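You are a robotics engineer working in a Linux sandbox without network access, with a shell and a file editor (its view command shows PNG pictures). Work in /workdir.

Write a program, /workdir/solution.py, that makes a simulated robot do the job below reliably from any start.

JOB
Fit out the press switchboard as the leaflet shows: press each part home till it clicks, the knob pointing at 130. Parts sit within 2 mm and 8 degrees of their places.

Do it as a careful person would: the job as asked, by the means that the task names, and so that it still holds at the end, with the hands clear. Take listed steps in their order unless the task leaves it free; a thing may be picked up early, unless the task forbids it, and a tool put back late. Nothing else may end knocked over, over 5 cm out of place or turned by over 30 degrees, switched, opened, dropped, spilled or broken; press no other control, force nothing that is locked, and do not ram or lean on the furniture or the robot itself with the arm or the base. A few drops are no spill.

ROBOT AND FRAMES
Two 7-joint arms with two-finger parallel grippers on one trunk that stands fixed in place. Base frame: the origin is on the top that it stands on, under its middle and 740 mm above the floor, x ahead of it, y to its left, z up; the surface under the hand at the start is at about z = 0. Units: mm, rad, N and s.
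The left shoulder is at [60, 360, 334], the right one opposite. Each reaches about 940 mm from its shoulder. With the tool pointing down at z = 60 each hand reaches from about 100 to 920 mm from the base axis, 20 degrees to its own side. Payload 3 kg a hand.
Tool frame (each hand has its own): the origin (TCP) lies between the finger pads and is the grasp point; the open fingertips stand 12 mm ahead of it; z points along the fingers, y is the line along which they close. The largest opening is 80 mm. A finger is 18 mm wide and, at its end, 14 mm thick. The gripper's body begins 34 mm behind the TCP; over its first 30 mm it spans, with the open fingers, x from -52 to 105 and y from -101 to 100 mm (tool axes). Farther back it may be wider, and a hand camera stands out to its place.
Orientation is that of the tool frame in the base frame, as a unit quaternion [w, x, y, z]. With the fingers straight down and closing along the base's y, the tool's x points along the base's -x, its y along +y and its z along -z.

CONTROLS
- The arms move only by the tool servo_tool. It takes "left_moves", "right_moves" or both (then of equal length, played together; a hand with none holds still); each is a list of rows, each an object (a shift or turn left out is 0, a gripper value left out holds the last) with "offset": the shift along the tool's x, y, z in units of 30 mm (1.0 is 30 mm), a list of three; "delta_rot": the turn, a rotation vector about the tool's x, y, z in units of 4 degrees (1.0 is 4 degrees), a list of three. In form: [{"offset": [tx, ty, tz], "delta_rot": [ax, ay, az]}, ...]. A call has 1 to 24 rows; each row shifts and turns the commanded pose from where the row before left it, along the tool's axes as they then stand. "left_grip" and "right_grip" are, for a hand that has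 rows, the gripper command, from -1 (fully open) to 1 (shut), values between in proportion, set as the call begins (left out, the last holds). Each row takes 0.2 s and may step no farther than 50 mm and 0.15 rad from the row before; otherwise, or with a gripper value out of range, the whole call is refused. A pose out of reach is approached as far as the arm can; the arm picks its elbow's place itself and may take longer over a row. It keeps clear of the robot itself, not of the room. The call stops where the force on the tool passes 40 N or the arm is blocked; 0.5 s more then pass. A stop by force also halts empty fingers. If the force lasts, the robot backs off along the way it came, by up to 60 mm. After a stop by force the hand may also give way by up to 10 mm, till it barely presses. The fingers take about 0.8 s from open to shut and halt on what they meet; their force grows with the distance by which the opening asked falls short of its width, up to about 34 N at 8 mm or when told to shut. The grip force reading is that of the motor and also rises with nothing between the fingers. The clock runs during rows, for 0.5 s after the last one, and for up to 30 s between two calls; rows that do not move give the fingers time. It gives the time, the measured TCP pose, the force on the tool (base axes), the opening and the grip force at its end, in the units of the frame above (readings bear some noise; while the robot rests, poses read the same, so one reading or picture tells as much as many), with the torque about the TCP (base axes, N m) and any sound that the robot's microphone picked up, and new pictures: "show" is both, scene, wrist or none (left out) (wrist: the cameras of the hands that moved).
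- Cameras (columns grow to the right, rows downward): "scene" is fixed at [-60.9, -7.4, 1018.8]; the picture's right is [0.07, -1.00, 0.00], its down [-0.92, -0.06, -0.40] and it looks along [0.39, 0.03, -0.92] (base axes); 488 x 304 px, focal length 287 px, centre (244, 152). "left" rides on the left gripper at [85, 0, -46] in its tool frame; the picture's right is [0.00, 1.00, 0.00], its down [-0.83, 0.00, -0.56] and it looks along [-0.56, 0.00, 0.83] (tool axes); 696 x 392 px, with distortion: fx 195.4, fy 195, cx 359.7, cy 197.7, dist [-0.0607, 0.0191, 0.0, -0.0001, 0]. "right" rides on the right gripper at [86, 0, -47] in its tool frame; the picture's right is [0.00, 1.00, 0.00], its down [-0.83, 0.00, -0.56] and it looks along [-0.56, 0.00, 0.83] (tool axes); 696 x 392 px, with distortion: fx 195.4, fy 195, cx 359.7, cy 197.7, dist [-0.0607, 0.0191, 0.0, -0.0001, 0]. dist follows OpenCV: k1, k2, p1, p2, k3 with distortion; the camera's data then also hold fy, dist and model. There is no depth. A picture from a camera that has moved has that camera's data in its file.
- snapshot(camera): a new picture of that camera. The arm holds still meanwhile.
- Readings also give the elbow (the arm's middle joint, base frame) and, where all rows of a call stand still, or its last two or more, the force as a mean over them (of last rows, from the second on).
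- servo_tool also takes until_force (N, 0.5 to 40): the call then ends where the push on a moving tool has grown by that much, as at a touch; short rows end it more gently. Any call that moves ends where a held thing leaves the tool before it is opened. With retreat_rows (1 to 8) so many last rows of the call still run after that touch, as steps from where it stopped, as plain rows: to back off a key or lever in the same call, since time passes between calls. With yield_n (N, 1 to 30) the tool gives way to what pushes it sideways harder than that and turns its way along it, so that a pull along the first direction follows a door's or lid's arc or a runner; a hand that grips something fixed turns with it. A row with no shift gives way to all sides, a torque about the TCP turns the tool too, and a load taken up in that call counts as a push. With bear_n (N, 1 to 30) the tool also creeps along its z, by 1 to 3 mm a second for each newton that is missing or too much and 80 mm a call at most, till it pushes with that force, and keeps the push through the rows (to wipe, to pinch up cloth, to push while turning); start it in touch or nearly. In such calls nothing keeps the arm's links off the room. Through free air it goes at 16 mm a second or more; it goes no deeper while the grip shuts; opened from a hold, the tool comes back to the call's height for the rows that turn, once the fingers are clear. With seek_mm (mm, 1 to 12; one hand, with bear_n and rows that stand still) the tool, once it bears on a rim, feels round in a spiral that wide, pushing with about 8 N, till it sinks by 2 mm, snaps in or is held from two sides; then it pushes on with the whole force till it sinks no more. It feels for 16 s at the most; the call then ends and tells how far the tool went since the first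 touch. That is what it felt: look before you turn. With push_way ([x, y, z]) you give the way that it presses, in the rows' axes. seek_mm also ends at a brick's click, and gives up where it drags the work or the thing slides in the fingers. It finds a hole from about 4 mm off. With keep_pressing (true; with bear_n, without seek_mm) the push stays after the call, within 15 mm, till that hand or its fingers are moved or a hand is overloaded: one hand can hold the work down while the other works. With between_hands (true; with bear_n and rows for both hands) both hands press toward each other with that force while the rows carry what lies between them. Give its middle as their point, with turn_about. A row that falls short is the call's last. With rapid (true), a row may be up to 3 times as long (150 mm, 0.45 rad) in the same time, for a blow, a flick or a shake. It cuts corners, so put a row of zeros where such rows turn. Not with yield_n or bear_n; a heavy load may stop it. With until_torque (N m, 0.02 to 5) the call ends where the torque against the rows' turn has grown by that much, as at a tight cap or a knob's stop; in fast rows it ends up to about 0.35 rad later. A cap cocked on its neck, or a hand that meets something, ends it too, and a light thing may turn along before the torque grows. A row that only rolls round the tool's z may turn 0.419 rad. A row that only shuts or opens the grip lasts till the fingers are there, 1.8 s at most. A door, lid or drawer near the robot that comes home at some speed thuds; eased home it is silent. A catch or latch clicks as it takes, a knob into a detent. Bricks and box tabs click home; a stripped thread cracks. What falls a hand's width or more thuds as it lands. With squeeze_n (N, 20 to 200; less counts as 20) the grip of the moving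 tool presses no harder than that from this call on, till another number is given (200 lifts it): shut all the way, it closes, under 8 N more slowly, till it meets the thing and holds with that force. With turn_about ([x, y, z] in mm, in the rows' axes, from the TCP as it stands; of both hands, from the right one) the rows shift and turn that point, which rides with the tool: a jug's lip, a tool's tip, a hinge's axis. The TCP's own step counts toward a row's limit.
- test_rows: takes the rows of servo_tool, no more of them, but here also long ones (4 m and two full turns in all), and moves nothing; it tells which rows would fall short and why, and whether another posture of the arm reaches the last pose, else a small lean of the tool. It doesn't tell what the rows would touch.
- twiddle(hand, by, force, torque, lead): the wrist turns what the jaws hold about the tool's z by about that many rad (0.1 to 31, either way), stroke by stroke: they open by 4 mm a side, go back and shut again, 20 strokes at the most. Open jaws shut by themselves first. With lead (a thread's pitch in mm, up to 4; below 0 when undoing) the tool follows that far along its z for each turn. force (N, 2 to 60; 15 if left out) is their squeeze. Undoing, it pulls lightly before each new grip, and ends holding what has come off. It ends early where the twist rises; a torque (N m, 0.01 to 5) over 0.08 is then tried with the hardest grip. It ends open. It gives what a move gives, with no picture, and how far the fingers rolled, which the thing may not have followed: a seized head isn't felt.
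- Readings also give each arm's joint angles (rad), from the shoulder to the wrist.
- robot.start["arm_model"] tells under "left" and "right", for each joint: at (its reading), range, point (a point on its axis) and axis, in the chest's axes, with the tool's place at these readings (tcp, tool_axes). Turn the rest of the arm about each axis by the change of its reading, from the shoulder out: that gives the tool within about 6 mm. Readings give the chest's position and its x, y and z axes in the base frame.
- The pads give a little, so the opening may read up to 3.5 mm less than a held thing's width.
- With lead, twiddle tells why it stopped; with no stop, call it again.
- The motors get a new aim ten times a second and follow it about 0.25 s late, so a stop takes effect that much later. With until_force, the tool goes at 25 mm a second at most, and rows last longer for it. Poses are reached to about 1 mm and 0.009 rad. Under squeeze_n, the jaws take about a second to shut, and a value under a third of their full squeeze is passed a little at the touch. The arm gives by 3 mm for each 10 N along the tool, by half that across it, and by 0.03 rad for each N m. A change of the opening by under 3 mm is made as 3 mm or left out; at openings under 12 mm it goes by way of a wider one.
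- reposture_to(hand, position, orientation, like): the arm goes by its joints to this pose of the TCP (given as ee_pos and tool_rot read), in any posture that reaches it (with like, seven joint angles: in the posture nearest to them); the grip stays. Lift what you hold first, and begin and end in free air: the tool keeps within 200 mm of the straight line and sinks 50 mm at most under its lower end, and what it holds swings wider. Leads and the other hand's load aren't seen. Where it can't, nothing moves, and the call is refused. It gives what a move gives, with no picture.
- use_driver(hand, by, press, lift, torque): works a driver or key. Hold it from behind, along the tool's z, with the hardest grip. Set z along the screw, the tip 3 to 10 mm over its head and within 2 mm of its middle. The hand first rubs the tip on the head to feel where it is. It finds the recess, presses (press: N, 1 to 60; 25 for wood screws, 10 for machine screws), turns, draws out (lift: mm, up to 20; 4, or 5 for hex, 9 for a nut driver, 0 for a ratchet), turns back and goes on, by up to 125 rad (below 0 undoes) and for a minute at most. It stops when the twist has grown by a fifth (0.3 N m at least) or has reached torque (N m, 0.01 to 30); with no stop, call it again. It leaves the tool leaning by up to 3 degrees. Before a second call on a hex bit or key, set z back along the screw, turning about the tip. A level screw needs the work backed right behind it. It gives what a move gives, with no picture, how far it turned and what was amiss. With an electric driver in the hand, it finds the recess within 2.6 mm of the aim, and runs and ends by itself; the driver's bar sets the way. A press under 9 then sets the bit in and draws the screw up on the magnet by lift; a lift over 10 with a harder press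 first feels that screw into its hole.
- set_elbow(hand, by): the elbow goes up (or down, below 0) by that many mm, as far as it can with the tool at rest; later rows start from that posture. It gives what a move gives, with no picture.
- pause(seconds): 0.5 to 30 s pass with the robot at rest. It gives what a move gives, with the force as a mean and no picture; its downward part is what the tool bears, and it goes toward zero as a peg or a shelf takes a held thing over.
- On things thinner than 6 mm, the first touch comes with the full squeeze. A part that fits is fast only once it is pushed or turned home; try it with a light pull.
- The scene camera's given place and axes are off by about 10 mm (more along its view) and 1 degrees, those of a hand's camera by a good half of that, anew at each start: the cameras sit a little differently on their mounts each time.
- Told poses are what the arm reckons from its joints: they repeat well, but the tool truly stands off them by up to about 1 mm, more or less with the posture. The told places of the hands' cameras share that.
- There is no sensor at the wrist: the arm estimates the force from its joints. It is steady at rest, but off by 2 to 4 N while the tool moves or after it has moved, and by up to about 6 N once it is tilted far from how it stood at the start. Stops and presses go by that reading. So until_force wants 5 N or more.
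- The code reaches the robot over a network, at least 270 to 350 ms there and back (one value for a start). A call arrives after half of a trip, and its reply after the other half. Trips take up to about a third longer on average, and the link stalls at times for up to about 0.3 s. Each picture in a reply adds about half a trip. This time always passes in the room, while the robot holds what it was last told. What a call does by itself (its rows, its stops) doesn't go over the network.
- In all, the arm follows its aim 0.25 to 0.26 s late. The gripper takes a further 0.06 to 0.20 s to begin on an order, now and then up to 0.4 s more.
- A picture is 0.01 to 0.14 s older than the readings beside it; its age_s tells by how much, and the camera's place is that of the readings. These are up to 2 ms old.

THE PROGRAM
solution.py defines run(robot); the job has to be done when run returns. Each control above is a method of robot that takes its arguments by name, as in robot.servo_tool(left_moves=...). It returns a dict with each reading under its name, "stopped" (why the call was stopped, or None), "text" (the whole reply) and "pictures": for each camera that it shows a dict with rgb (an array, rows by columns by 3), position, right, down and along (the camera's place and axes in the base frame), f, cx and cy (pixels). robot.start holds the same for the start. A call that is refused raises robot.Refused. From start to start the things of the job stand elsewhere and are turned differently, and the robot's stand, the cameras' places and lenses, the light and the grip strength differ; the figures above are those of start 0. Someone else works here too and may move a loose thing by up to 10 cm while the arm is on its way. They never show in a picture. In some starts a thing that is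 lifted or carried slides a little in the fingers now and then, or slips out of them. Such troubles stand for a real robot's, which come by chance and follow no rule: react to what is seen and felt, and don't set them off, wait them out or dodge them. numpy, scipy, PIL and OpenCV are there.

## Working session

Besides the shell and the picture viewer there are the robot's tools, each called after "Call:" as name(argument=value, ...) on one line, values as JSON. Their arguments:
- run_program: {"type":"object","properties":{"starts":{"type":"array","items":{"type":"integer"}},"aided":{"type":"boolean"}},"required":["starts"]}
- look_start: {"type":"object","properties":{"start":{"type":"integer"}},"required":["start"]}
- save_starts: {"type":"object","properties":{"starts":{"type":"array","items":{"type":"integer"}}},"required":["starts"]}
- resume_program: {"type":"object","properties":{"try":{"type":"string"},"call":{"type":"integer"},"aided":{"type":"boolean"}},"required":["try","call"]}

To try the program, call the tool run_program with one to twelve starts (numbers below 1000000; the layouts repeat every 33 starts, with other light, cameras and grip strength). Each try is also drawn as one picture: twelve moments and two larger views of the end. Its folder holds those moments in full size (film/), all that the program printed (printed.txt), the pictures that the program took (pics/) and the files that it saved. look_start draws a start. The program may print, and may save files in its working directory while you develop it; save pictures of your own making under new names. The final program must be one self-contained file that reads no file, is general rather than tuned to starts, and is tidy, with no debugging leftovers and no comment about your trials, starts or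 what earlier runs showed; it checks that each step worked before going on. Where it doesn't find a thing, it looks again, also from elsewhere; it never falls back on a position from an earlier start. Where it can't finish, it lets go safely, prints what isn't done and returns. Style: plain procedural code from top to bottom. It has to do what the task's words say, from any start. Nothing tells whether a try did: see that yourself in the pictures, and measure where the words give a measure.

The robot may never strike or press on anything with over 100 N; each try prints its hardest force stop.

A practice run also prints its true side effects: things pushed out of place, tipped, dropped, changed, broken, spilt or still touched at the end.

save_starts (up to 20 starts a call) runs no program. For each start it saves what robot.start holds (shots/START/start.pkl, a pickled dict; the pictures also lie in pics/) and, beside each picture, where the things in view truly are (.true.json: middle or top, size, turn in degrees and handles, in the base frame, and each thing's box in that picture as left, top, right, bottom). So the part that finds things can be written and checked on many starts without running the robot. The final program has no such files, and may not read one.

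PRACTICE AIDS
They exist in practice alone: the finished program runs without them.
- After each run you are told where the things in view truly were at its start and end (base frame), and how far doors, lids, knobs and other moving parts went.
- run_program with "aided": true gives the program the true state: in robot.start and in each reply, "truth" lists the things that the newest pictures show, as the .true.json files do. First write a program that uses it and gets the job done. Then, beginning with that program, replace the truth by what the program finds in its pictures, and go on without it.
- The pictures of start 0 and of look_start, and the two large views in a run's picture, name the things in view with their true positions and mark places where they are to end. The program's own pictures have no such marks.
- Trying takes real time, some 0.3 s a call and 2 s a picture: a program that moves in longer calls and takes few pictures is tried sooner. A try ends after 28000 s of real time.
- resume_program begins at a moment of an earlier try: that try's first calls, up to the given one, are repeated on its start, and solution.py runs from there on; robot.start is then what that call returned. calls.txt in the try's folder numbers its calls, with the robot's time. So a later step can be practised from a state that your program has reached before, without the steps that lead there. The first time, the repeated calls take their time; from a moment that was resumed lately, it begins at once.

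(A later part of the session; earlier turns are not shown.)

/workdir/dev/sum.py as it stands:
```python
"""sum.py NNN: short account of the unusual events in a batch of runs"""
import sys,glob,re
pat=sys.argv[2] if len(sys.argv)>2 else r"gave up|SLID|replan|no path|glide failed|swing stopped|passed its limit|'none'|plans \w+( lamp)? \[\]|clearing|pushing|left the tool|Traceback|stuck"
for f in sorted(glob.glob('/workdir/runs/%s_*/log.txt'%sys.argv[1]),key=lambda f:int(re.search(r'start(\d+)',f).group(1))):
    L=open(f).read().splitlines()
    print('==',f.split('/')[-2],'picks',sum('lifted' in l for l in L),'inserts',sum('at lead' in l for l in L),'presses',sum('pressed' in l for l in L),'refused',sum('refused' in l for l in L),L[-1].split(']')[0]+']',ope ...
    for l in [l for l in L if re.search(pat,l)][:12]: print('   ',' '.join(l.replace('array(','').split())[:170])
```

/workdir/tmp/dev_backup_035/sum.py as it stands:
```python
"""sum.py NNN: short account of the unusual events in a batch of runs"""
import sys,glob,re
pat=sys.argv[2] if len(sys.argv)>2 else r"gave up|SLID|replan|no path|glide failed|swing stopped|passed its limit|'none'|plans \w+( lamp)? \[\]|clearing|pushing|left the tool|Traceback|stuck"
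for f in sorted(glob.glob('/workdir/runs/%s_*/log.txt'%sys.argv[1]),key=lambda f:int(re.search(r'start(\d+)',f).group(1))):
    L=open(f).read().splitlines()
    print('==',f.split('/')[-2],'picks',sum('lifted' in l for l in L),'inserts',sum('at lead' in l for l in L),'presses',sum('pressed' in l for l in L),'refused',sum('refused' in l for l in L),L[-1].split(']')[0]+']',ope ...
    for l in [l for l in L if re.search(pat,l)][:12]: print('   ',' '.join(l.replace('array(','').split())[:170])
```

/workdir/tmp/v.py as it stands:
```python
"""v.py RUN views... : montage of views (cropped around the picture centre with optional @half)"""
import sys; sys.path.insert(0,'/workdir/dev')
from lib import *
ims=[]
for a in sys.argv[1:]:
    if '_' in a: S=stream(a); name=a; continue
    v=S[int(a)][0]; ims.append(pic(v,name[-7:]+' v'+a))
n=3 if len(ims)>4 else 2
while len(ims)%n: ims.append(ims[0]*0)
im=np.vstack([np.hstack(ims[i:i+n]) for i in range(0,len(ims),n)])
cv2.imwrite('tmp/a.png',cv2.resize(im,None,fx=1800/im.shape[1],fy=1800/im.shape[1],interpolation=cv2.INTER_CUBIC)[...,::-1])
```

Call:
run_program(starts=[67,68,69,70,71,72,73,74,75,77,78,79], aided=true)

```text
start 67: the program ran to its end; ended at 1018 s after 495 calls; force stops 0; side effects: none; picture: runs/036_start67/film.png
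truly, at the start (base frame, mm): fuse carrier middle [386.0, 181.0, 24.0], turned -158.0 degrees; fuse carrier middle [346.0, 313.0, 24.0], turned 126.0 degrees; heater relay middle [253.0, 322.0, 27.0], turned -142.0 degrees; press timer middle [198.0, 191.0, 28.0], turned 180.0 degrees; red pilot lamp middle [312.0, -353.0, 23.0], turned 0.0 degrees; green pilot lamp middle [271.0, -267.0, 23.0], turned 153.0 degrees; heat knob middle [271.0, -431.0, 10.0], turned 129.0 degrees; terminal cover middle [362.0, -207.0, 23.0], turned -24.0 degrees; switchboard leaflet middle [623.0, -196.0, 133.0], turned -88.0 degrees; blue work shorts middle [626.0, 319.0, 33.0], its own corners (two of the hem, then the upper outer ends) [[574.0, 328.0, 1.0], [579.0, 211.0, 1.0], [687.0, 197.0, 3.0], [714.0, 346.0, 3.0]], the middle of its top edge [642.0, 241.0, 1.0], 18% lying open; press switchboard middle [365.0, -20.0, 41.0], turned -90.0 degrees; electrical parts board middle [365.0, -20.0, 13.0], turned -90.0 degrees
truly, at the end (base frame, mm): fuse carrier middle [406.0, 92.0, 74.0], turned 90.0 degrees; fuse carrier middle [406.0, 42.0, 74.0], turned 90.0 degrees; heater relay middle [410.0, -30.0, 82.0], turned -90.0 degrees; press timer middle [410.0, -112.0, 89.0], turned -90.0 degrees; red pilot lamp middle [317.0, 92.0, 70.0], turned -131.0 degrees; green pilot lamp middle [317.0, 42.0, 70.0], turned -178.0 degrees; heat knob middle [313.0, -30.0, 65.0], turned -89.0 degrees; terminal cover middle [313.0, -112.0, 63.0], turned -90.0 degrees
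All parts have clicked home.

start 68: the program ran to its end; ended at 778 s after 390 calls; force stops 0; side effects: none; picture: runs/036_start68/film.png
truly, at the start (base frame, mm): fuse carrier middle [303.0, -136.0, 24.0], turned 142.0 degrees; fuse carrier middle [207.0, -272.0, 14.0], turned 175.0 degrees; heater relay middle [362.0, -289.0, 27.0], turned -61.0 degrees; press timer middle [445.0, -108.0, 34.0], turned 73.0 degrees; red pilot lamp middle [161.0, -787.0, 11.0], turned 22.0 degrees; green pilot lamp middle [272.0, -739.0, 23.0], turned -75.0 degrees; heat knob middle [284.0, -844.0, 22.0], turned 106.0 degrees; terminal cover middle [399.0, -748.0, 23.0], turned 94.0 degrees; press switchboard middle [365.0, -470.0, 41.0], turned -90.0 degrees; blue work shorts middle [626.0, -130.0, 33.0], its own corners (two of the hem, then the upper outer ends) [[574.0, -122.0, 1.0], [579.0, -239.0, 1.0], [687.0, -253.0, 3.0], [714.0, -104.0, 3.0]], the middle of its top edge [643.0, -208.0, 1.0], 18% lying open; electrical parts board middle [365.0, -470.0, 13.0], turned -90.0 degrees; green tray middle [380.0, 192.0, 20.0], turned -90.0 degrees; switchboard leaflet middle [627.0, -644.0, 133.0], turned -92.0 degrees
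truly, at the end (base frame, mm): fuse carrier middle [406.0, -358.0, 74.0], turned 90.0 degrees; fuse carrier middle [406.0, -408.0, 74.0], turned 90.0 degrees; heater relay middle [410.0, -480.0, 82.0], turned -90.0 degrees; press timer middle [411.0, -563.0, 89.0], turned -90.0 degrees; red pilot lamp middle [317.0, -358.0, 70.0], turned 175.0 degrees; green pilot lamp middle [317.0, -408.0, 70.0], turned -137.0 degrees; heat knob middle [313.0, -480.0, 65.0], turned -90.0 degrees; terminal cover middle [313.0, -562.0, 63.0], turned 90.0 degrees; pressed foil bowl middle [303.0, 791.0, 17.0], turned -90.0 degrees
All parts have clicked home.

start 69: the program ran to its end; ended at 1298 s after 628 calls; force stops 0; side effects: none; picture: runs/036_start69/film.png
truly, at the start (base frame, mm): fuse carrier middle [271.0, 416.0, 24.0], turned -119.0 degrees; fuse carrier middle [250.0, 276.0, 24.0], turned 162.0 degrees; heater relay middle [475.0, 403.0, 27.0], turned 100.0 degrees; press timer middle [402.0, 419.0, 34.0], turned 91.0 degrees; red pilot lamp middle [285.0, -288.0, 23.0], turned -28.0 degrees; green pilot lamp middle [230.0, -342.0, 11.0], turned -117.0 degrees; heat knob middle [311.0, -151.0, 22.0], turned 16.0 degrees; terminal cover middle [444.0, -133.0, 23.0], turned 136.0 degrees; switchboard leaflet middle [621.0, -82.0, 133.0], turned -90.0 degrees; blue work shorts middle [626.0, 419.0, 33.0], its own corners (two of the hem, then the upper outer ends) [[574.0, 428.0, 1.0], [579.0, 311.0, 1.0], [687.0, 297.0, 3.0], [714.0, 446.0, 3.0]], the middle of its top edge [642.0, 341.0, 1.0], 18% lying open; press switchboard middle [365.0, 80.0, 41.0], turned -90.0 degrees; electrical parts board middle [365.0, 80.0, 13.0],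 turned -90.0 degrees
truly, at the end (base frame, mm): fuse carrier middle [405.0, 142.0, 74.0], turned 90.0 degrees; fuse carrier middle [406.0, 192.0, 74.0], turned -90.0 degrees; heater relay middle [410.0, 70.0, 82.0], turned -90.0 degrees; press timer middle [410.0, -12.0, 89.0], turned -90.0 degrees; red pilot lamp middle [317.0, 192.0, 70.0], turned -86.0 degrees; green pilot lamp middle [317.0, 142.0, 70.0], turned -95.0 degrees; heat knob middle [313.0, 70.0, 65.0], turned -90.0 degrees; terminal cover middle [313.0, -12.0, 63.0], turned -90.0 degrees
All parts have clicked home.

start 70: the program ran to its end; ended at 1048 s after 517 calls; force stops 0; side effects: none; picture: runs/036_start70/film.png
truly, at the start (base frame, mm): fuse carrier middle [289.0, 312.0, 24.0], turned -161.0 degrees; heater relay middle [390.0, 327.0, 27.0], turned 17.0 degrees; press timer middle [374.0, 187.0, 34.0], turned 174.0 degrees; heat knob middle [261.0, -295.0, 22.0], turned 111.0 degrees; terminal cover middle [408.0, -288.0, 23.0], turned 20.0 degrees; switchboard leaflet middle [624.0, -243.0, 133.0], turned -90.0 degrees; blue work shorts middle [626.0, 320.0, 33.0], its own corners (two of the hem, then the upper outer ends) [[573.0, 328.0, 1.0], [578.0, 211.0, 1.0], [687.0, 197.0, 3.0], [714.0, 346.0, 3.0]], the middle of its top edge [642.0, 242.0, 1.0], 18% lying open; press switchboard middle [365.0, -20.0, 41.0], turned -90.0 degrees; electrical parts board middle [365.0, -20.0, 13.0], turned -90.0 degrees
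truly, at the end (base frame, mm): fuse carrier middle [406.0, 42.0, 74.0], turned 90.0 degrees; fuse carrier middle [406.0, 92.0, 74.0], turned -90.0 degrees; heater relay middle [410.0, -30.0, 82.0], turned -90.0 degrees; press timer middle [410.0, -112.0, 89.0], turned -90.0 degrees; red pilot lamp middle [317.0, 92.0, 70.0], turned -136.0 degrees; green pilot lamp middle [317.0, 42.0, 70.0], turned 61.0 degrees; heat knob middle [313.0, -30.0, 65.0], turned -90.0 degrees; terminal cover middle [313.0, -112.0, 63.0], turned 91.0 degrees
All parts have clicked home.

start 71: the program ran to its end; ended at 1298 s after 637 calls; force stops 0; side effects: none; picture: runs/036_start71/film.png
truly, at the start (base frame, mm): fuse carrier middle [186.0, -100.0, 24.0], turned -79.0 degrees; fuse carrier middle [385.0, -33.0, 22.0], turned 56.0 degrees; heater relay middle [296.0, -246.0, 28.0], turned -48.0 degrees; press timer middle [193.0, -194.0, 34.0], turned 163.0 degrees; red pilot lamp middle [200.0, -625.0, 23.0], turned -57.0 degrees; green pilot lamp middle [255.0, -728.0, 23.0], turned -23.0 degrees; heat knob middle [163.0, -772.0, 17.0], turned -157.0 degrees; terminal cover middle [325.0, -680.0, 23.0], turned 148.0 degrees; blue work shorts middle [576.0, -81.0, 33.0], its own corners (two of the hem, then the upper outer ends) [[524.0, -72.0, 1.0], [529.0, -189.0, 1.0], [637.0, -203.0, 3.0], [664.0, -54.0, 3.0]], the middle of its top edge [592.0, -159.0, 1.0], 18% lying open
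truly, at the end (base frame, mm): fuse carrier middle [356.0, -358.0, 74.0], turned 90.0 degrees; fuse carrier middle [355.0, -308.0, 74.0], turned 90.0 degrees; heater relay middle [360.0, -430.0, 82.0], turned -90.0 degrees; press timer middle [360.0, -512.0, 89.0], turned -90.0 degrees; red pilot lamp middle [267.0, -308.0, 70.0], turned 29.0 degrees; green pilot lamp middle [267.0, -358.0, 70.0], turned 77.0 degrees; heat knob middle [263.0, -430.0, 65.0], turned -90.0 degrees; terminal cover middle [263.0, -512.0, 63.0], turned -90.0 degrees; wooden stacking cup middle [260.0, 590.0, 17.0], turned -90.0 degrees
All parts have clicked home.

start 72: the program ran to its end; ended at 1287 s after 602 calls; force stops 1, the hardest at 40 N; side effects: none; picture: runs/036_start72/film.png
truly, at the start (base frame, mm): fuse carrier middle [206.0, 244.0, 12.0], turned 0.0 degrees; fuse carrier middle [260.0, 384.0, 24.0], turned -63.0 degrees; heater relay middle [411.0, 477.0, 22.0], turned 90.0 degrees; press timer middle [372.0, 298.0, 34.0], turned 99.0 degrees; red pilot lamp middle [272.0, -92.0, 23.0], turned 129.0 degrees; green pilot lamp middle [239.0, -213.0, 23.0], turned 71.0 degrees; heat knob middle [242.0, -320.0, 16.0], turned 176.0 degrees; terminal cover middle [404.0, -111.0, 23.0], turned -122.0 degrees; switchboard leaflet middle [623.0, -151.0, 133.0], turned -90.0 degrees; blue work shorts middle [626.0, 420.0, 33.0], its own corners (two of the hem, then the upper outer ends) [[573.0, 428.0, 1.0], [578.0, 311.0, 1.0], [687.0, 297.0, 3.0], [714.0, 446.0, 3.0]], the middle of its top edge [642.0, 342.0, 1.0], 18% lying open; press switchboard middle [365.0, 80.0, 41.0], turned -90.0 degrees; electrical parts board middle [365.0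, 80.0, 13.0], turned -90.0 degrees
truly, at the end (base frame, mm): fuse carrier middle [405.0, 142.0, 74.0], turned 90.0 degrees; fuse carrier middle [405.0, 192.0, 74.0], turned -90.0 degrees; heater relay middle [410.0, 70.0, 82.0], turned -90.0 degrees; press timer middle [410.0, -12.0, 89.0], turned -90.0 degrees; red pilot lamp middle [317.0, 192.0, 70.0], turned -155.0 degrees; green pilot lamp middle [317.0, 142.0, 70.0], turned -150.0 degrees; terminal cover middle [313.0, -12.0, 63.0], turned 90.0 degrees
All parts have clicked home.

start 73: the program ran to its end; ended at 861 s after 424 calls; force stops 0; side effects: none; picture: runs/036_start73/film.png
truly, at the start (base frame, mm): fuse carrier middle [327.0, 4.0, 24.0], turned -62.0 degrees; fuse carrier middle [361.0, -156.0, 24.0], turned 9.0 degrees; heater relay middle [248.0, -178.0, 27.0], turned 168.0 degrees; press timer middle [425.0, -160.0, 49.0], turned -90.0 degrees; red pilot lamp middle [237.0, -611.0, 23.0], turned 139.0 degrees; green pilot lamp middle [262.0, -811.0, 11.0], turned 40.0 degrees; heat knob middle [288.0, -659.0, 22.0], turned -32.0 degrees; terminal cover middle [463.0, -594.0, 23.0], turned -174.0 degrees; blue work shorts middle [626.0, -30.0, 33.0], its own corners (two of the hem, then the upper outer ends) [[574.0, -22.0, 1.0], [579.0, -139.0, 1.0], [687.0, -153.0, 3.0], [714.0, -4.0, 3.0]], the middle of its top edge [642.0, -108.0, 1.0], 18% lying open; press switchboard middle [365.0, -370.0, 41.0], turned -90.0 degrees
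truly, at the end (base frame, mm): fuse carrier middle [406.0, -308.0, 74.0], turned 90.0 degrees; fuse carrier middle [406.0, -258.0, 74.0], turned 90.0 degrees; heater relay middle [410.0, -380.0, 82.0], turned -90.0 degrees; press timer middle [410.0, -462.0, 89.0], turned -90.0 degrees; red pilot lamp middle [317.0, -258.0, 70.0], turned -60.0 degrees; green pilot lamp middle [317.0, -308.0, 70.0], turned 11.0 degrees; heat knob middle [313.0, -380.0, 65.0], turned -90.0 degrees; terminal cover middle [313.0, -462.0, 63.0], turned -90.0 degrees; wooden stacking cup middle [310.0, 640.0, 17.0], turned -90.0 degrees
All parts have clicked home.

start 74: the program ran to its end; ended at 950 s after 476 calls; force stops 0; side effects: none; picture: runs/036_start74/film.png
truly, at the start (base frame, mm): fuse carrier middle [401.0, -12.0, 24.0], turned -109.0 degrees; fuse carrier middle [230.0, -133.0, 26.0], turned 92.0 degrees; heater relay middle [337.0, -41.0, 28.0], turned 167.0 degrees; press timer middle [425.0, -152.0, 34.0], turned 15.0 degrees; red pilot lamp middle [232.0, -607.0, 23.0], turned -73.0 degrees; green pilot lamp middle [186.0, -798.0, 11.0], turned 98.0 degrees; heat knob middle [204.0, -694.0, 22.0], turned 116.0 degrees; terminal cover middle [316.0, -626.0, 23.0], turned 22.0 degrees; blue work shorts middle [576.0, -31.0, 33.0], its own corners (two of the hem, then the upper outer ends) [[524.0, -22.0, 1.0], [529.0, -139.0, 1.0], [637.0, -153.0, 3.0], [664.0, -4.0, 3.0]], the middle of its top edge [592.0, -109.0, 1.0], 18% lying open
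truly, at the end (base frame, mm): fuse carrier middle [356.0, -258.0, 74.0], turned 90.0 degrees; fuse carrier middle [356.0, -308.0, 74.0], turned -90.0 degrees; heater relay middle [361.0, -380.0, 82.0], turned -90.0 degrees; press timer middle [361.0, -463.0, 90.0], turned -90.0 degrees; red pilot lamp middle [267.0, -258.0, 70.0], turned 70.0 degrees; green pilot lamp middle [267.0, -308.0, 70.0], turned -46.0 degrees; heat knob middle [263.0, -380.0, 65.0], turned -89.0 degrees; terminal cover middle [263.0, -462.0, 63.0], turned 89.0 degrees; wooden stacking cup middle [260.0, 640.0, 17.0], turned -90.0 degrees
All parts have clicked home.

start 75: the program ran to its end; ended at 1467 s after 728 calls; force stops 0; side effects: none; picture: runs/036_start75/film.png
truly, at the start (base frame, mm): fuse carrier middle [206.0, 117.0, 19.0], turned -128.0 degrees; fuse carrier middle [211.0, 249.0, 12.0], turned 180.0 degrees; heater relay middle [351.0, 454.0, 27.0], turned 108.0 degrees; press timer middle [425.0, 290.0, 49.0], turned -90.0 degrees; red pilot lamp middle [145.0, -199.0, 11.0], turned 143.0 degrees; green pilot lamp middle [310.0, -222.0, 23.0], turned -167.0 degrees; heat knob middle [253.0, -312.0, 16.0], turned 44.0 degrees; terminal cover middle [387.0, -157.0, 23.0], turned 28.0 degrees; switchboard leaflet middle [626.0, -122.0, 133.0], turned -89.0 degrees; blue work shorts middle [626.0, 420.0, 33.0], its own corners (two of the hem, then the upper outer ends) [[573.0, 428.0, 1.0], [578.0, 311.0, 1.0], [687.0, 297.0, 3.0], [714.0, 446.0, 3.0]], the middle of its top edge [642.0, 342.0, 1.0], 18% lying open; press switchboard middle [365.0, 80.0, 41.0], turned -90.0 degrees; electrical parts board middle [365.0, 80.0, 13.0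], turned -90.0 degrees
truly, at the end (base frame, mm): fuse carrier middle [405.0, 192.0, 74.0], turned 90.0 degrees; fuse carrier middle [405.0, 142.0, 74.0], turned 90.0 degrees; heater relay middle [410.0, 70.0, 82.0], turned -90.0 degrees; press timer middle [410.0, -12.0, 89.0], turned -90.0 degrees; red pilot lamp middle [317.0, 192.0, 70.0], turned 16.0 degrees; green pilot lamp middle [317.0, 142.0, 70.0], turned -136.0 degrees; heat knob middle [313.0, 70.0, 65.0], turned -90.0 degrees; terminal cover middle [313.0, -12.0, 63.0], turned 90.0 degrees
All parts have clicked home.

start 77: the program ran to its end; ended at 1542 s after 718 calls; force stops 0; side effects: none; picture: runs/036_start77/film.png
truly, at the start (base frame, mm): fuse carrier middle [207.0, 287.0, 19.0], turned -131.0 degrees; fuse carrier middle [209.0, 394.0, 20.0], turned 140.0 degrees; heater relay middle [284.0, 245.0, 27.0], turned -178.0 degrees; press timer middle [409.0, 452.0, 34.0], turned 77.0 degrees; red pilot lamp middle [238.0, -343.0, 11.0], turned -29.0 degrees; green pilot lamp middle [275.0, -260.0, 23.0], turned 156.0 degrees; heat knob middle [299.0, -335.0, 10.0], turned -88.0 degrees; terminal cover middle [361.0, -148.0, 23.0], turned -166.0 degrees; switchboard leaflet middle [613.0, -143.0, 133.0], turned -90.0 degrees; press switchboard middle [365.0, 80.0, 41.0], turned -90.0 degrees; blue work shorts middle [626.0, 419.0, 33.0], its own corners (two of the hem, then the upper outer ends) [[574.0, 428.0, 1.0], [579.0, 311.0, 1.0], [687.0, 297.0, 3.0], [714.0, 446.0, 3.0]], the middle of its top edge [642.0, 341.0, 1.0], 18% lying open; electrical parts board middle [365.0, 80.0, 13.0], turned -90.0 degrees
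truly, at the end (base frame, mm): fuse carrier middle [405.0, 142.0, 74.0], turned 90.0 degrees; fuse carrier middle [405.0, 192.0, 74.0], turned 90.0 degrees; heater relay middle [410.0, 70.0, 82.0], turned -90.0 degrees; press timer middle [410.0, -12.0, 89.0], turned -90.0 degrees; red pilot lamp middle [317.0, 192.0, 70.0], turned 41.0 degrees; green pilot lamp middle [317.0, 142.0, 70.0], turned 79.0 degrees; heat knob middle [313.0, 70.0, 65.0], turned -90.0 degrees; terminal cover middle [313.0, -12.0, 63.0], turned -90.0 degrees
All parts have clicked home.

start 78: the program ran to its end; ended at 1500 s after 746 calls; force stops 0; side effects: none; picture: runs/036_start78/film.png
truly, at the start (base frame, mm): fuse carrier middle [428.0, 453.0, 24.0], turned 115.0 degrees; fuse carrier middle [201.0, -23.0, 19.0], turned -170.0 degrees; heater relay middle [235.0, 187.0, 27.0], turned -174.0 degrees; press timer middle [335.0, 457.0, 34.0], turned 98.0 degrees; red pilot lamp middle [185.0, -246.0, 11.0], turned 173.0 degrees; green pilot lamp middle [248.0, -220.0, 23.0], turned -16.0 degrees; heat knob middle [264.0, -310.0, 17.0], turned -72.0 degrees; terminal cover middle [425.0, -105.0, 23.0], turned -73.0 degrees; switchboard leaflet middle [626.0, -173.0, 133.0], turned -90.0 degrees; blue work shorts middle [626.0, 419.0, 33.0], its own corners (two of the hem, then the upper outer ends) [[574.0, 428.0, 1.0], [579.0, 311.0, 1.0], [687.0, 297.0, 3.0], [714.0, 446.0, 3.0]], the middle of its top edge [642.0, 341.0, 1.0], 18% lying open; press switchboard middle [365.0, 80.0, 41.0], turned -90.0 degrees; electrical parts board middle [365.0, 80.0, 13.0], turned -90.0 degrees
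truly, at the end (base frame, mm): fuse carrier middle [406.0, 142.0, 74.0], turned 90.0 degrees; fuse carrier middle [405.0, 192.0, 74.0], turned 90.0 degrees; heater relay middle [410.0, 70.0, 82.0], turned -90.0 degrees; press timer middle [410.0, -12.0, 89.0], turned -90.0 degrees; red pilot lamp middle [317.0, 192.0, 70.0], turned -82.0 degrees; green pilot lamp middle [317.0, 142.0, 70.0], turned -152.0 degrees; heat knob middle [313.0, 70.0, 65.0], turned -91.0 degrees; terminal cover middle [313.0, -12.0, 63.0], turned 90.0 degrees
All parts have clicked home.

start 79: the program ran to its end; ended at 1031 s after 504 calls; force stops 0; side effects: none; picture: runs/036_start79/film.png
truly, at the start (base frame, mm): fuse carrier middle [372.0, 268.0, 24.0], turned -103.0 degrees; fuse carrier middle [209.0, -20.0, 12.0], turned -174.0 degrees; heater relay middle [234.0, 162.0, 27.0], turned 159.0 degrees; press timer middle [412.0, 346.0, 34.0], turned 73.0 degrees; red pilot lamp middle [292.0, -191.0, 23.0], turned -21.0 degrees; green pilot lamp middle [241.0, -358.0, 23.0], turned 23.0 degrees; heat knob middle [262.0, -270.0, 22.0], turned 171.0 degrees; terminal cover middle [349.0, -276.0, 23.0], turned -76.0 degrees; switchboard leaflet middle [621.0, -198.0, 133.0], turned -93.0 degrees; blue work shorts middle [626.0, 319.0, 33.0], its own corners (two of the hem, then the upper outer ends) [[574.0, 328.0, 1.0], [579.0, 211.0, 1.0], [687.0, 197.0, 3.0], [714.0, 346.0, 3.0]], the middle of its top edge [642.0, 241.0, 1.0], 18% lying open; press switchboard middle [365.0, -20.0, 41.0], turned -90.0 degrees; electrical parts board middle [365.0, -20.0, 13.0], turned -90.0 degrees
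truly, at the end (base frame, mm): fuse carrier middle [406.0, 92.0, 74.0], turned 90.0 degrees; fuse carrier middle [405.0, 42.0, 74.0], turned 90.0 degrees; heater relay middle [410.0, -30.0, 82.0], turned -90.0 degrees; press timer middle [411.0, -112.0, 89.0], turned -90.0 degrees; red pilot lamp middle [317.0, 92.0, 70.0], turned 86.0 degrees; green pilot lamp middle [317.0, 42.0, 70.0], turned 105.0 degrees; heat knob middle [313.0, -30.0, 65.0], turned -90.0 degrees; terminal cover middle [313.0, -112.0, 63.0], turned -90.0 degrees
All parts have clicked home.
```

```bash
cd /workdir; python dev/sum.py 036 | cut -c1-200 | head -70; grep -n -i "pointer\|pressed\|pushed" runs/036_start72/log.txt | tail -8 | cut -c1-170
```

```text
== 036_start67 picks 12 inserts 8 presses 7 refused 2 [1008|82|v75] All parts have clicked home.
== 036_start68 picks 9 inserts 8 presses 7 refused 1 [769|49|v60] All parts have clicked home.
    [230|24|v39] in hand 0.23 -24 SLID
    [230|25|v39] replan right w44 cost 10.1 b36>b54 az-90 lay [-220. -112. 12.] [-0. -1. -0.] THEN right w44 cost 5.2 b42>c64 az90
== 036_start69 picks 13 inserts 8 presses 8 refused 8 [1288|139|v97] All parts have clicked home.
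    [187|46|v37] clearing timer left w44 cost 3.4 b18>b18 az120 lay [ 8. -240. 34.] [-0. 1. -0.] THEN right w44 cost 1.9 b50>c40 az-90
    [350|80|v46] swing stopped left [-1.2 -0.3 1.7 2.6 -2.4 -0.5 0. ] [-0.527, -0.194, 0.763, 2.878, -2.608, -0.278, -0.517] stopped (left hand): the held thing left the tool
    [352|80|v46] gave up fuse 9.4 False [265.9 266.6 121.6] [] stopped (left hand): the held thing left the tool; the commanded pose is now the measured one
== 036_start70 picks 12 inserts 8 presses 7 refused 5 [1041|79|v71] All parts have clicked home.
== 036_start71 picks 15 inserts 8 presses 7 refused 0 [1290|121|v94] All parts have clicked home.
    [1104|111|v84] in hand 0.20 -26 SLID
    [1104|113|v84] replan right w32 cost 4.3 b24>b24 az-80 lay [-220. -240. 0.] [-0. -0. -1.] THEN right w32 cost 3.0 b24>b24 az-0
== 036_start72 picks 15 inserts 8 presses 5 refused 7 [1276|116|v85] All parts have clicked home.
    [317|38|v42] at pick [-0.1 0.5 0.1] [-0.1 -0. -0.1] stopped in row 5 (left hand): the force on the tool passed its limit at 40 N (the readings are from after the stop); t
    [375|57|v43] clearing timer left w44 cost 5.2 b18>b18 az150 lay [ 60. -331. 34.] [-0. 1. -0.] THEN left w44 cost 2.2 b54>c36 az-90
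    [545|66|v50] glide failed left stopped in row 12 (left hand): the arm was blocked (arm near the robot's body); the commanded pose is now the measured one [12. 5.5 1.8] [-
== 036_start73 picks 11 inserts 8 presses 5 refused 0 [854|71|v67] All parts have clicked home.
    [291|42|v39] clearing timer right w44 cost 1.8 b11>b12 az-30 lay [ 40. -320. 23.] [-0. -0. -1.] THEN right w44 cost 0.4 b8>b8 az-1
== 036_start74 picks 11 inserts 8 presses 7 refused 0 [938|61|v68] All parts have clicked home.
    [649|48|v55] in hand 0.19 -14 SLID
    [649|48|v55] replan none
    [662|48|v55] gave up red lamp 19.7 True [ 93. -736.3 100.7] ['snap'] None
== 036_start75 picks 18 inserts 9 presses 6 refused 2 [1456|142|v111] All parts have clicked home.
    [351|53|v46] gave up fuse 6.2 False [ 415.1 -242.9 113.1] [] stopped in row 5 (left hand): the held thing left the tool; the commanded pose is now the measured one
    [519|88|v55] clearing timer left w44 cost 2.5 b11>b12 az30 lay [ 20. -320. 23.] [-0. -0. -1.] THEN left w44 cost 0.8 b0>c0 az25
    [844|109|v73] in hand 0.22 -16 SLID
    [844|110|v73] replan left w36 cost 4.3 b54>b54 az60 lay [ -8. 326. 27.] [-0. 1. -0.] THEN left w36 cost 2.4 b50>c40 az-90
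    [858|110|v73] swing stopped left [-0.1 0.2 -0.3 2.5 0.5 1.4 0.2] [-0.785, 0.11, 0.424, 2.529, 0.44, 1.244, -0.103] stopped (left hand): the held thing left the tool; the 
    [859|110|v73] gave up relay 0.0 False [383.6 396.5 144.5] ['snap', 'thud'] stopped (left hand): the held thing left the tool; the commanded pose is now the measured one
    [932|113|v82] glide failed left None [ 0.1 13. 7.2] [1.3 0.4 3.7]
    [1026|121|v89] in hand 0.13 -48 SLID
    [1026|122|v89] replan left w30 cost 4.6 b58>b47 az60 lay [ -8. 327. 29.] [-1. 0. -0.2] THEN left w30 cost 1.4 b54>c36 az0
== 036_start77 picks 14 inserts 12 presses 8 refused 19 [1534|116|v94] All parts have clicked home.
    [299|28|v40] replan left w44 cost 10.0 b50>b50 az120 lay [-36. 334. 25.] [-0. 1. 0.3] THEN left w44 cost 5.6 b50>c56 az90
    [485|36|v45] glide failed left None [0.8 7.9 0.2] [ 1.3 0.8 -2. ]
    [516|37|v45] glide failed left None [1. 8.7 1.5] [ 1.2 -0.1 1.3]
    [525|37|v45] glide failed left None [1. 2.9 5. ] [ 0.1 -0.2 0.4]
    [530|40|v45] glide failed left None [-38.1 -67.5 2.6] [-10.4 14.2 10.8]
    [532|40|v45] glide failed left None [-38.1 -67.5 2.6] [-10.4 14.2 10.8]
    [533|40|v45] glide failed left None [-38.1 -67.5 2.6] [-10.4 14.2 10.8]
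    [533|49|v45] clearing fuse left pushing [ 0. 120. 0.] cost -2.9 c11 z 33
    [546|49|v45] glide failed left None [-45. -68.3 -5.1] [-14.5 14.7 7.5]
    [548|49|v45] glide failed left None [-49. -69.2 -2.6] [-15. 15.6 9. ]
    [549|49|v45] glide failed left None [-49. -69.2 -2.6] [-15. 15.6 9. ]
    [758|60|v52] replan left w44 cost 10.0 c30>c30 az60 lay [ -4. -306. 25.] [-0. 1. 0.3] THEN left w44 cost 5.2 c30>b76 az90
== 036_start78 picks 17 inserts 8 presses 5 refused 1 [1491|160|v131] All parts have clicked home.
    [201|45|v37] clearing timer left w44 cost 3.8 b47>c44 az30 lay [ 20. -260. 23.] [-0. -0. -1.] THEN left w44 cost 0.5 b0>c0 az-44
    [442|60|v48] gave up fuse 2.1 False [364.3 435.6 102.3] ['snap'] stopped in row 5 (left hand): the held thing left the tool; the commanded pose is now the measured one
    [668|77|v66] swing stopped left [-1.6 0.4 1.8 2.6 -0.2 0.9 -1.4] [-1.332, -0.195, 1.318, 2.564, 0.593, 1.131, -1.477] stopped (left hand): the held thing left the tool; t
    [669|77|v66] gave up relay 0.0 False [419.1 314.1 169.9] ['snap'] stopped (left hand): the held thing left the tool; the commanded pose is now the measured one
    [800|116|v84] clearing relay right pushing [-23.2 -6.2 0. ] cost -15.0 b0 z 28
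    [1254|148|v109] swing stopped right [-0.3 -0.3 0.5 2.8 0.6 1.3 0.3] [-0.34, -0.328, 0.447, 2.826, 0.595, 1.279, 0.358] stopped (right hand): the held thing left the tool;
    [1256|148|v109] gave up knob 0.0 False [ 293.1 -263.5 181.7] ['snap', 'thud'] stopped (right hand): the held thing left the tool; the commanded pose is now the measured o
== 036_start79 picks 12 inserts 8 presses 6 refused 2 [1023|85|v72] All parts have clicked home.
120:[867|85|v61]   pressed [ 0.2 -0.6 -0. ] [ 0.2  0.  -0.1] ['snap'] None [-4.0, 2.6, 17.7]
144:[974|92|v67]   pushed [ 0.9  0.2 -0.3] [ 0.5 -0.2 -0.3] ['snap'] stopped in row 10 (right hand): it sank and bears again, or is held from two sides; the commanded pos
157:[1039|94|v69]   pushed [ 1.1 -1.   1.3] [ 0.1 -0.9  0. ] ['snap'] stopped in row 10 (left hand): it sank and bears again, or is held from two sides; the commanded pos
184:[1204|113|v82]   pointer [(73, np.float64(-1.5)), (72, np.float64(-1.4)), (75, np.float64(-1.6))] [-1.6  0.3 -0.1] [-0.4 -0.5 -1.6] 0.61
186:[1213|113|v82]   pushed [-0.3  0.4  1. ] [ 0.5 -0.3  0.4] [] stopped in row 10 (right hand): it sank and bears again, or is held from two sides; the commanded pose is
187:[1220|113|v83]   pointer [(78, np.float64(-0.2)), (77, np.float64(-0.1)), (78, np.float64(-1.0))] [-0.2  0.3  0.5] [-0.4 -0.6 -0.2] 0.59
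190:[1232|113|v83]   pressed [ 0.9  0.3 -1.1] [ 0.1 -0.1 -0. ] ['snap'] None [-5.9, -11.9, 30.3]
201:[1276|116|v85]   pushed [0.7 0.3 0.6] [ 0.1 -0.2 -0.4] ['snap'] stopped in row 10 (right hand): it sank and bears again, or is held from two sides; the commanded pose
```

View /workdir/runs/036_start72/film.png

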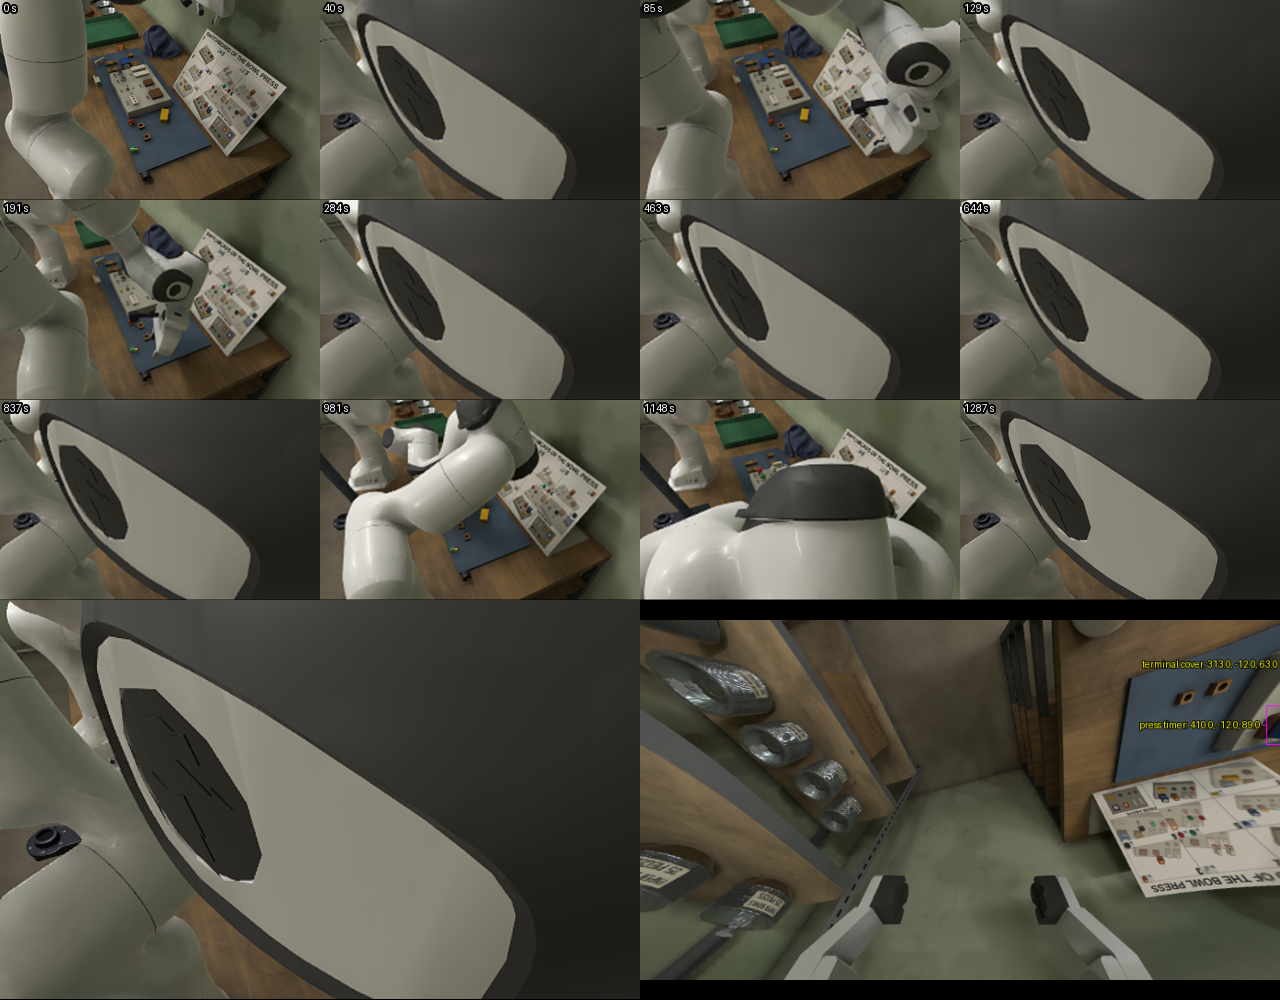

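```bash
cd /workdir; export OMP_NUM_THREADS=1; python tmp/v.py 036_start72 40 41 42 84; grep -n "^\[\(2[89][0-9]\|3[0-7][0-9]\|5[2-6][0-9]\)|" runs/036_start72/log.txt | cut -c1-330 | head -40
```

```text
29:[298|35|v41] measured fuse left 0.54 (array([-220.2,    1.6,   11.1]), array([-0. ,  1. ,  0.3]), [220, 220])
30:[298|38|v41] plans fuse ['left w44 cost 6.4 b38>c68 az90', 'left w60 cost 12.2 b10>b10 az-120 lay [-64. 334.  25.] [-0.  -1.   0.3] THEN left w44 cost 6.3 b38>c68 az90']
31:[311|38|v42]   still fuse 0.58 89 [ 0.1 -0.  -0.1] [ 0.  -0.  -0.1]
32:[311|38|v42]   still red lamp 0.00 0 [0. 0. 0.] [0. 0. 0.]
33:[317|38|v42]   at pick [-0.1  0.5  0.1] [-0.1 -0.  -0.1] stopped in row 5 (left hand): the force on the tool passed its limit at 40 N (the readings are from after the stop); the commanded pose is now the measured one [1.3, 2.4, -0.9]
34:[320|38|v42]   gripped 43.3 44.0 [1.1, 2.4, -0.8]
35:[322|38|v42]   lifted [ 0.   0.5 13.3] [0.1 0.2 0.2] None [0.9, 1.4, -2.6]
36:[324|38|v42]   carry True [[210.0, 42.0, 152.0], [262.0, 21.0, 152.0], [314.0, 16.0, 152.0], [358.0, 29.0, 152.0], [389.0, 60.0, 152.0], [404.0, 102.0, 152.0], [405.0, 151.0, 137.0]]
37:[336|38|v43]   in hand 0.38 41 
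38:[336|38|v43]   board 0.37 [0.3 0.7 0.1] [0.  0.  0.1] far 0.36 [0.5 0.9 0.1] [ 0.  -0.   0.2] 
39:[339|38|v43]   at lead [-0.2  0.2 -0.1] [ 0.2  0.1 -0.1] None
40:[344|38|v43]   pushed [-0.6 -1.5  3.5] [-0.4 -0.1  0. ] [] stopped in row 10 (left hand): it sank and bears again, or is held from two sides; the commanded pose is now the measured one  -4.887] / the left tool went since the first touch: [-0.2, -1.5, -6.6] / chest position: [0.0, 0.0, 334.0] / chest axes: [[1.0, 0.0, 0.0], [0
41:[370|38|v43]   touched [0.1 0.1 3.9] [-0.2 -0.1 -0.1] [] stopped in row 11 (right hand): the force on the tool changed by as much as was asked; the commanded pose now lies on the row's line, as far along as the tool got [-0.4, -0.9, 2.7]
42:[373|38|v43]     heard snap press_home seat_part
43:[373|38|v43]   pressed [ 0.6  0.4 -0.4] [-0.2 -0.3 -0.1] ['snap'] None [-3.6, -4.5, 16.3]
44:[375|41|v43] plans fuse ['left w60 cost 20.7 b42>c32 az30 lay [ -0. 340.  38.] [-0. -0.  1.] THEN none']
45:[375|57|v43] clearing timer left w44 cost 5.2 b18>b18 az150 lay [  60. -331.   34.] [-0.  1. -0.] THEN left w44 cost 2.2 b54>c36 az-90
64:[541|66|v50] refused left [1.19, -0.09, -0.85, 2.89, -2.22, -0.42, 1.3] [1.84, -0.26, -0.86, 2.95, -2.26, 0.03, 1.29] it found no way there; nothing moved
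65:[545|66|v50] glide failed left stopped in row 12 (left hand): the arm was blocked (arm near the robot's body); the commanded pose is now the measured one [12.   5.5  1.8] [-0.1  1.7  2.6]
66:[556|68|v51] measured fuse left 0.47 (array([-219.7,   -0.1,   10.7]), array([-0. ,  1. ,  0.3]), [175, 175])
67:[556|69|v51] plans fuse ['left w44 cost 7.1 c26>b80 az90']
68:[567|69|v52]   still fuse 0.43 43 [-0.1  0.  -0.1] [-0.   0.   0.1]
```

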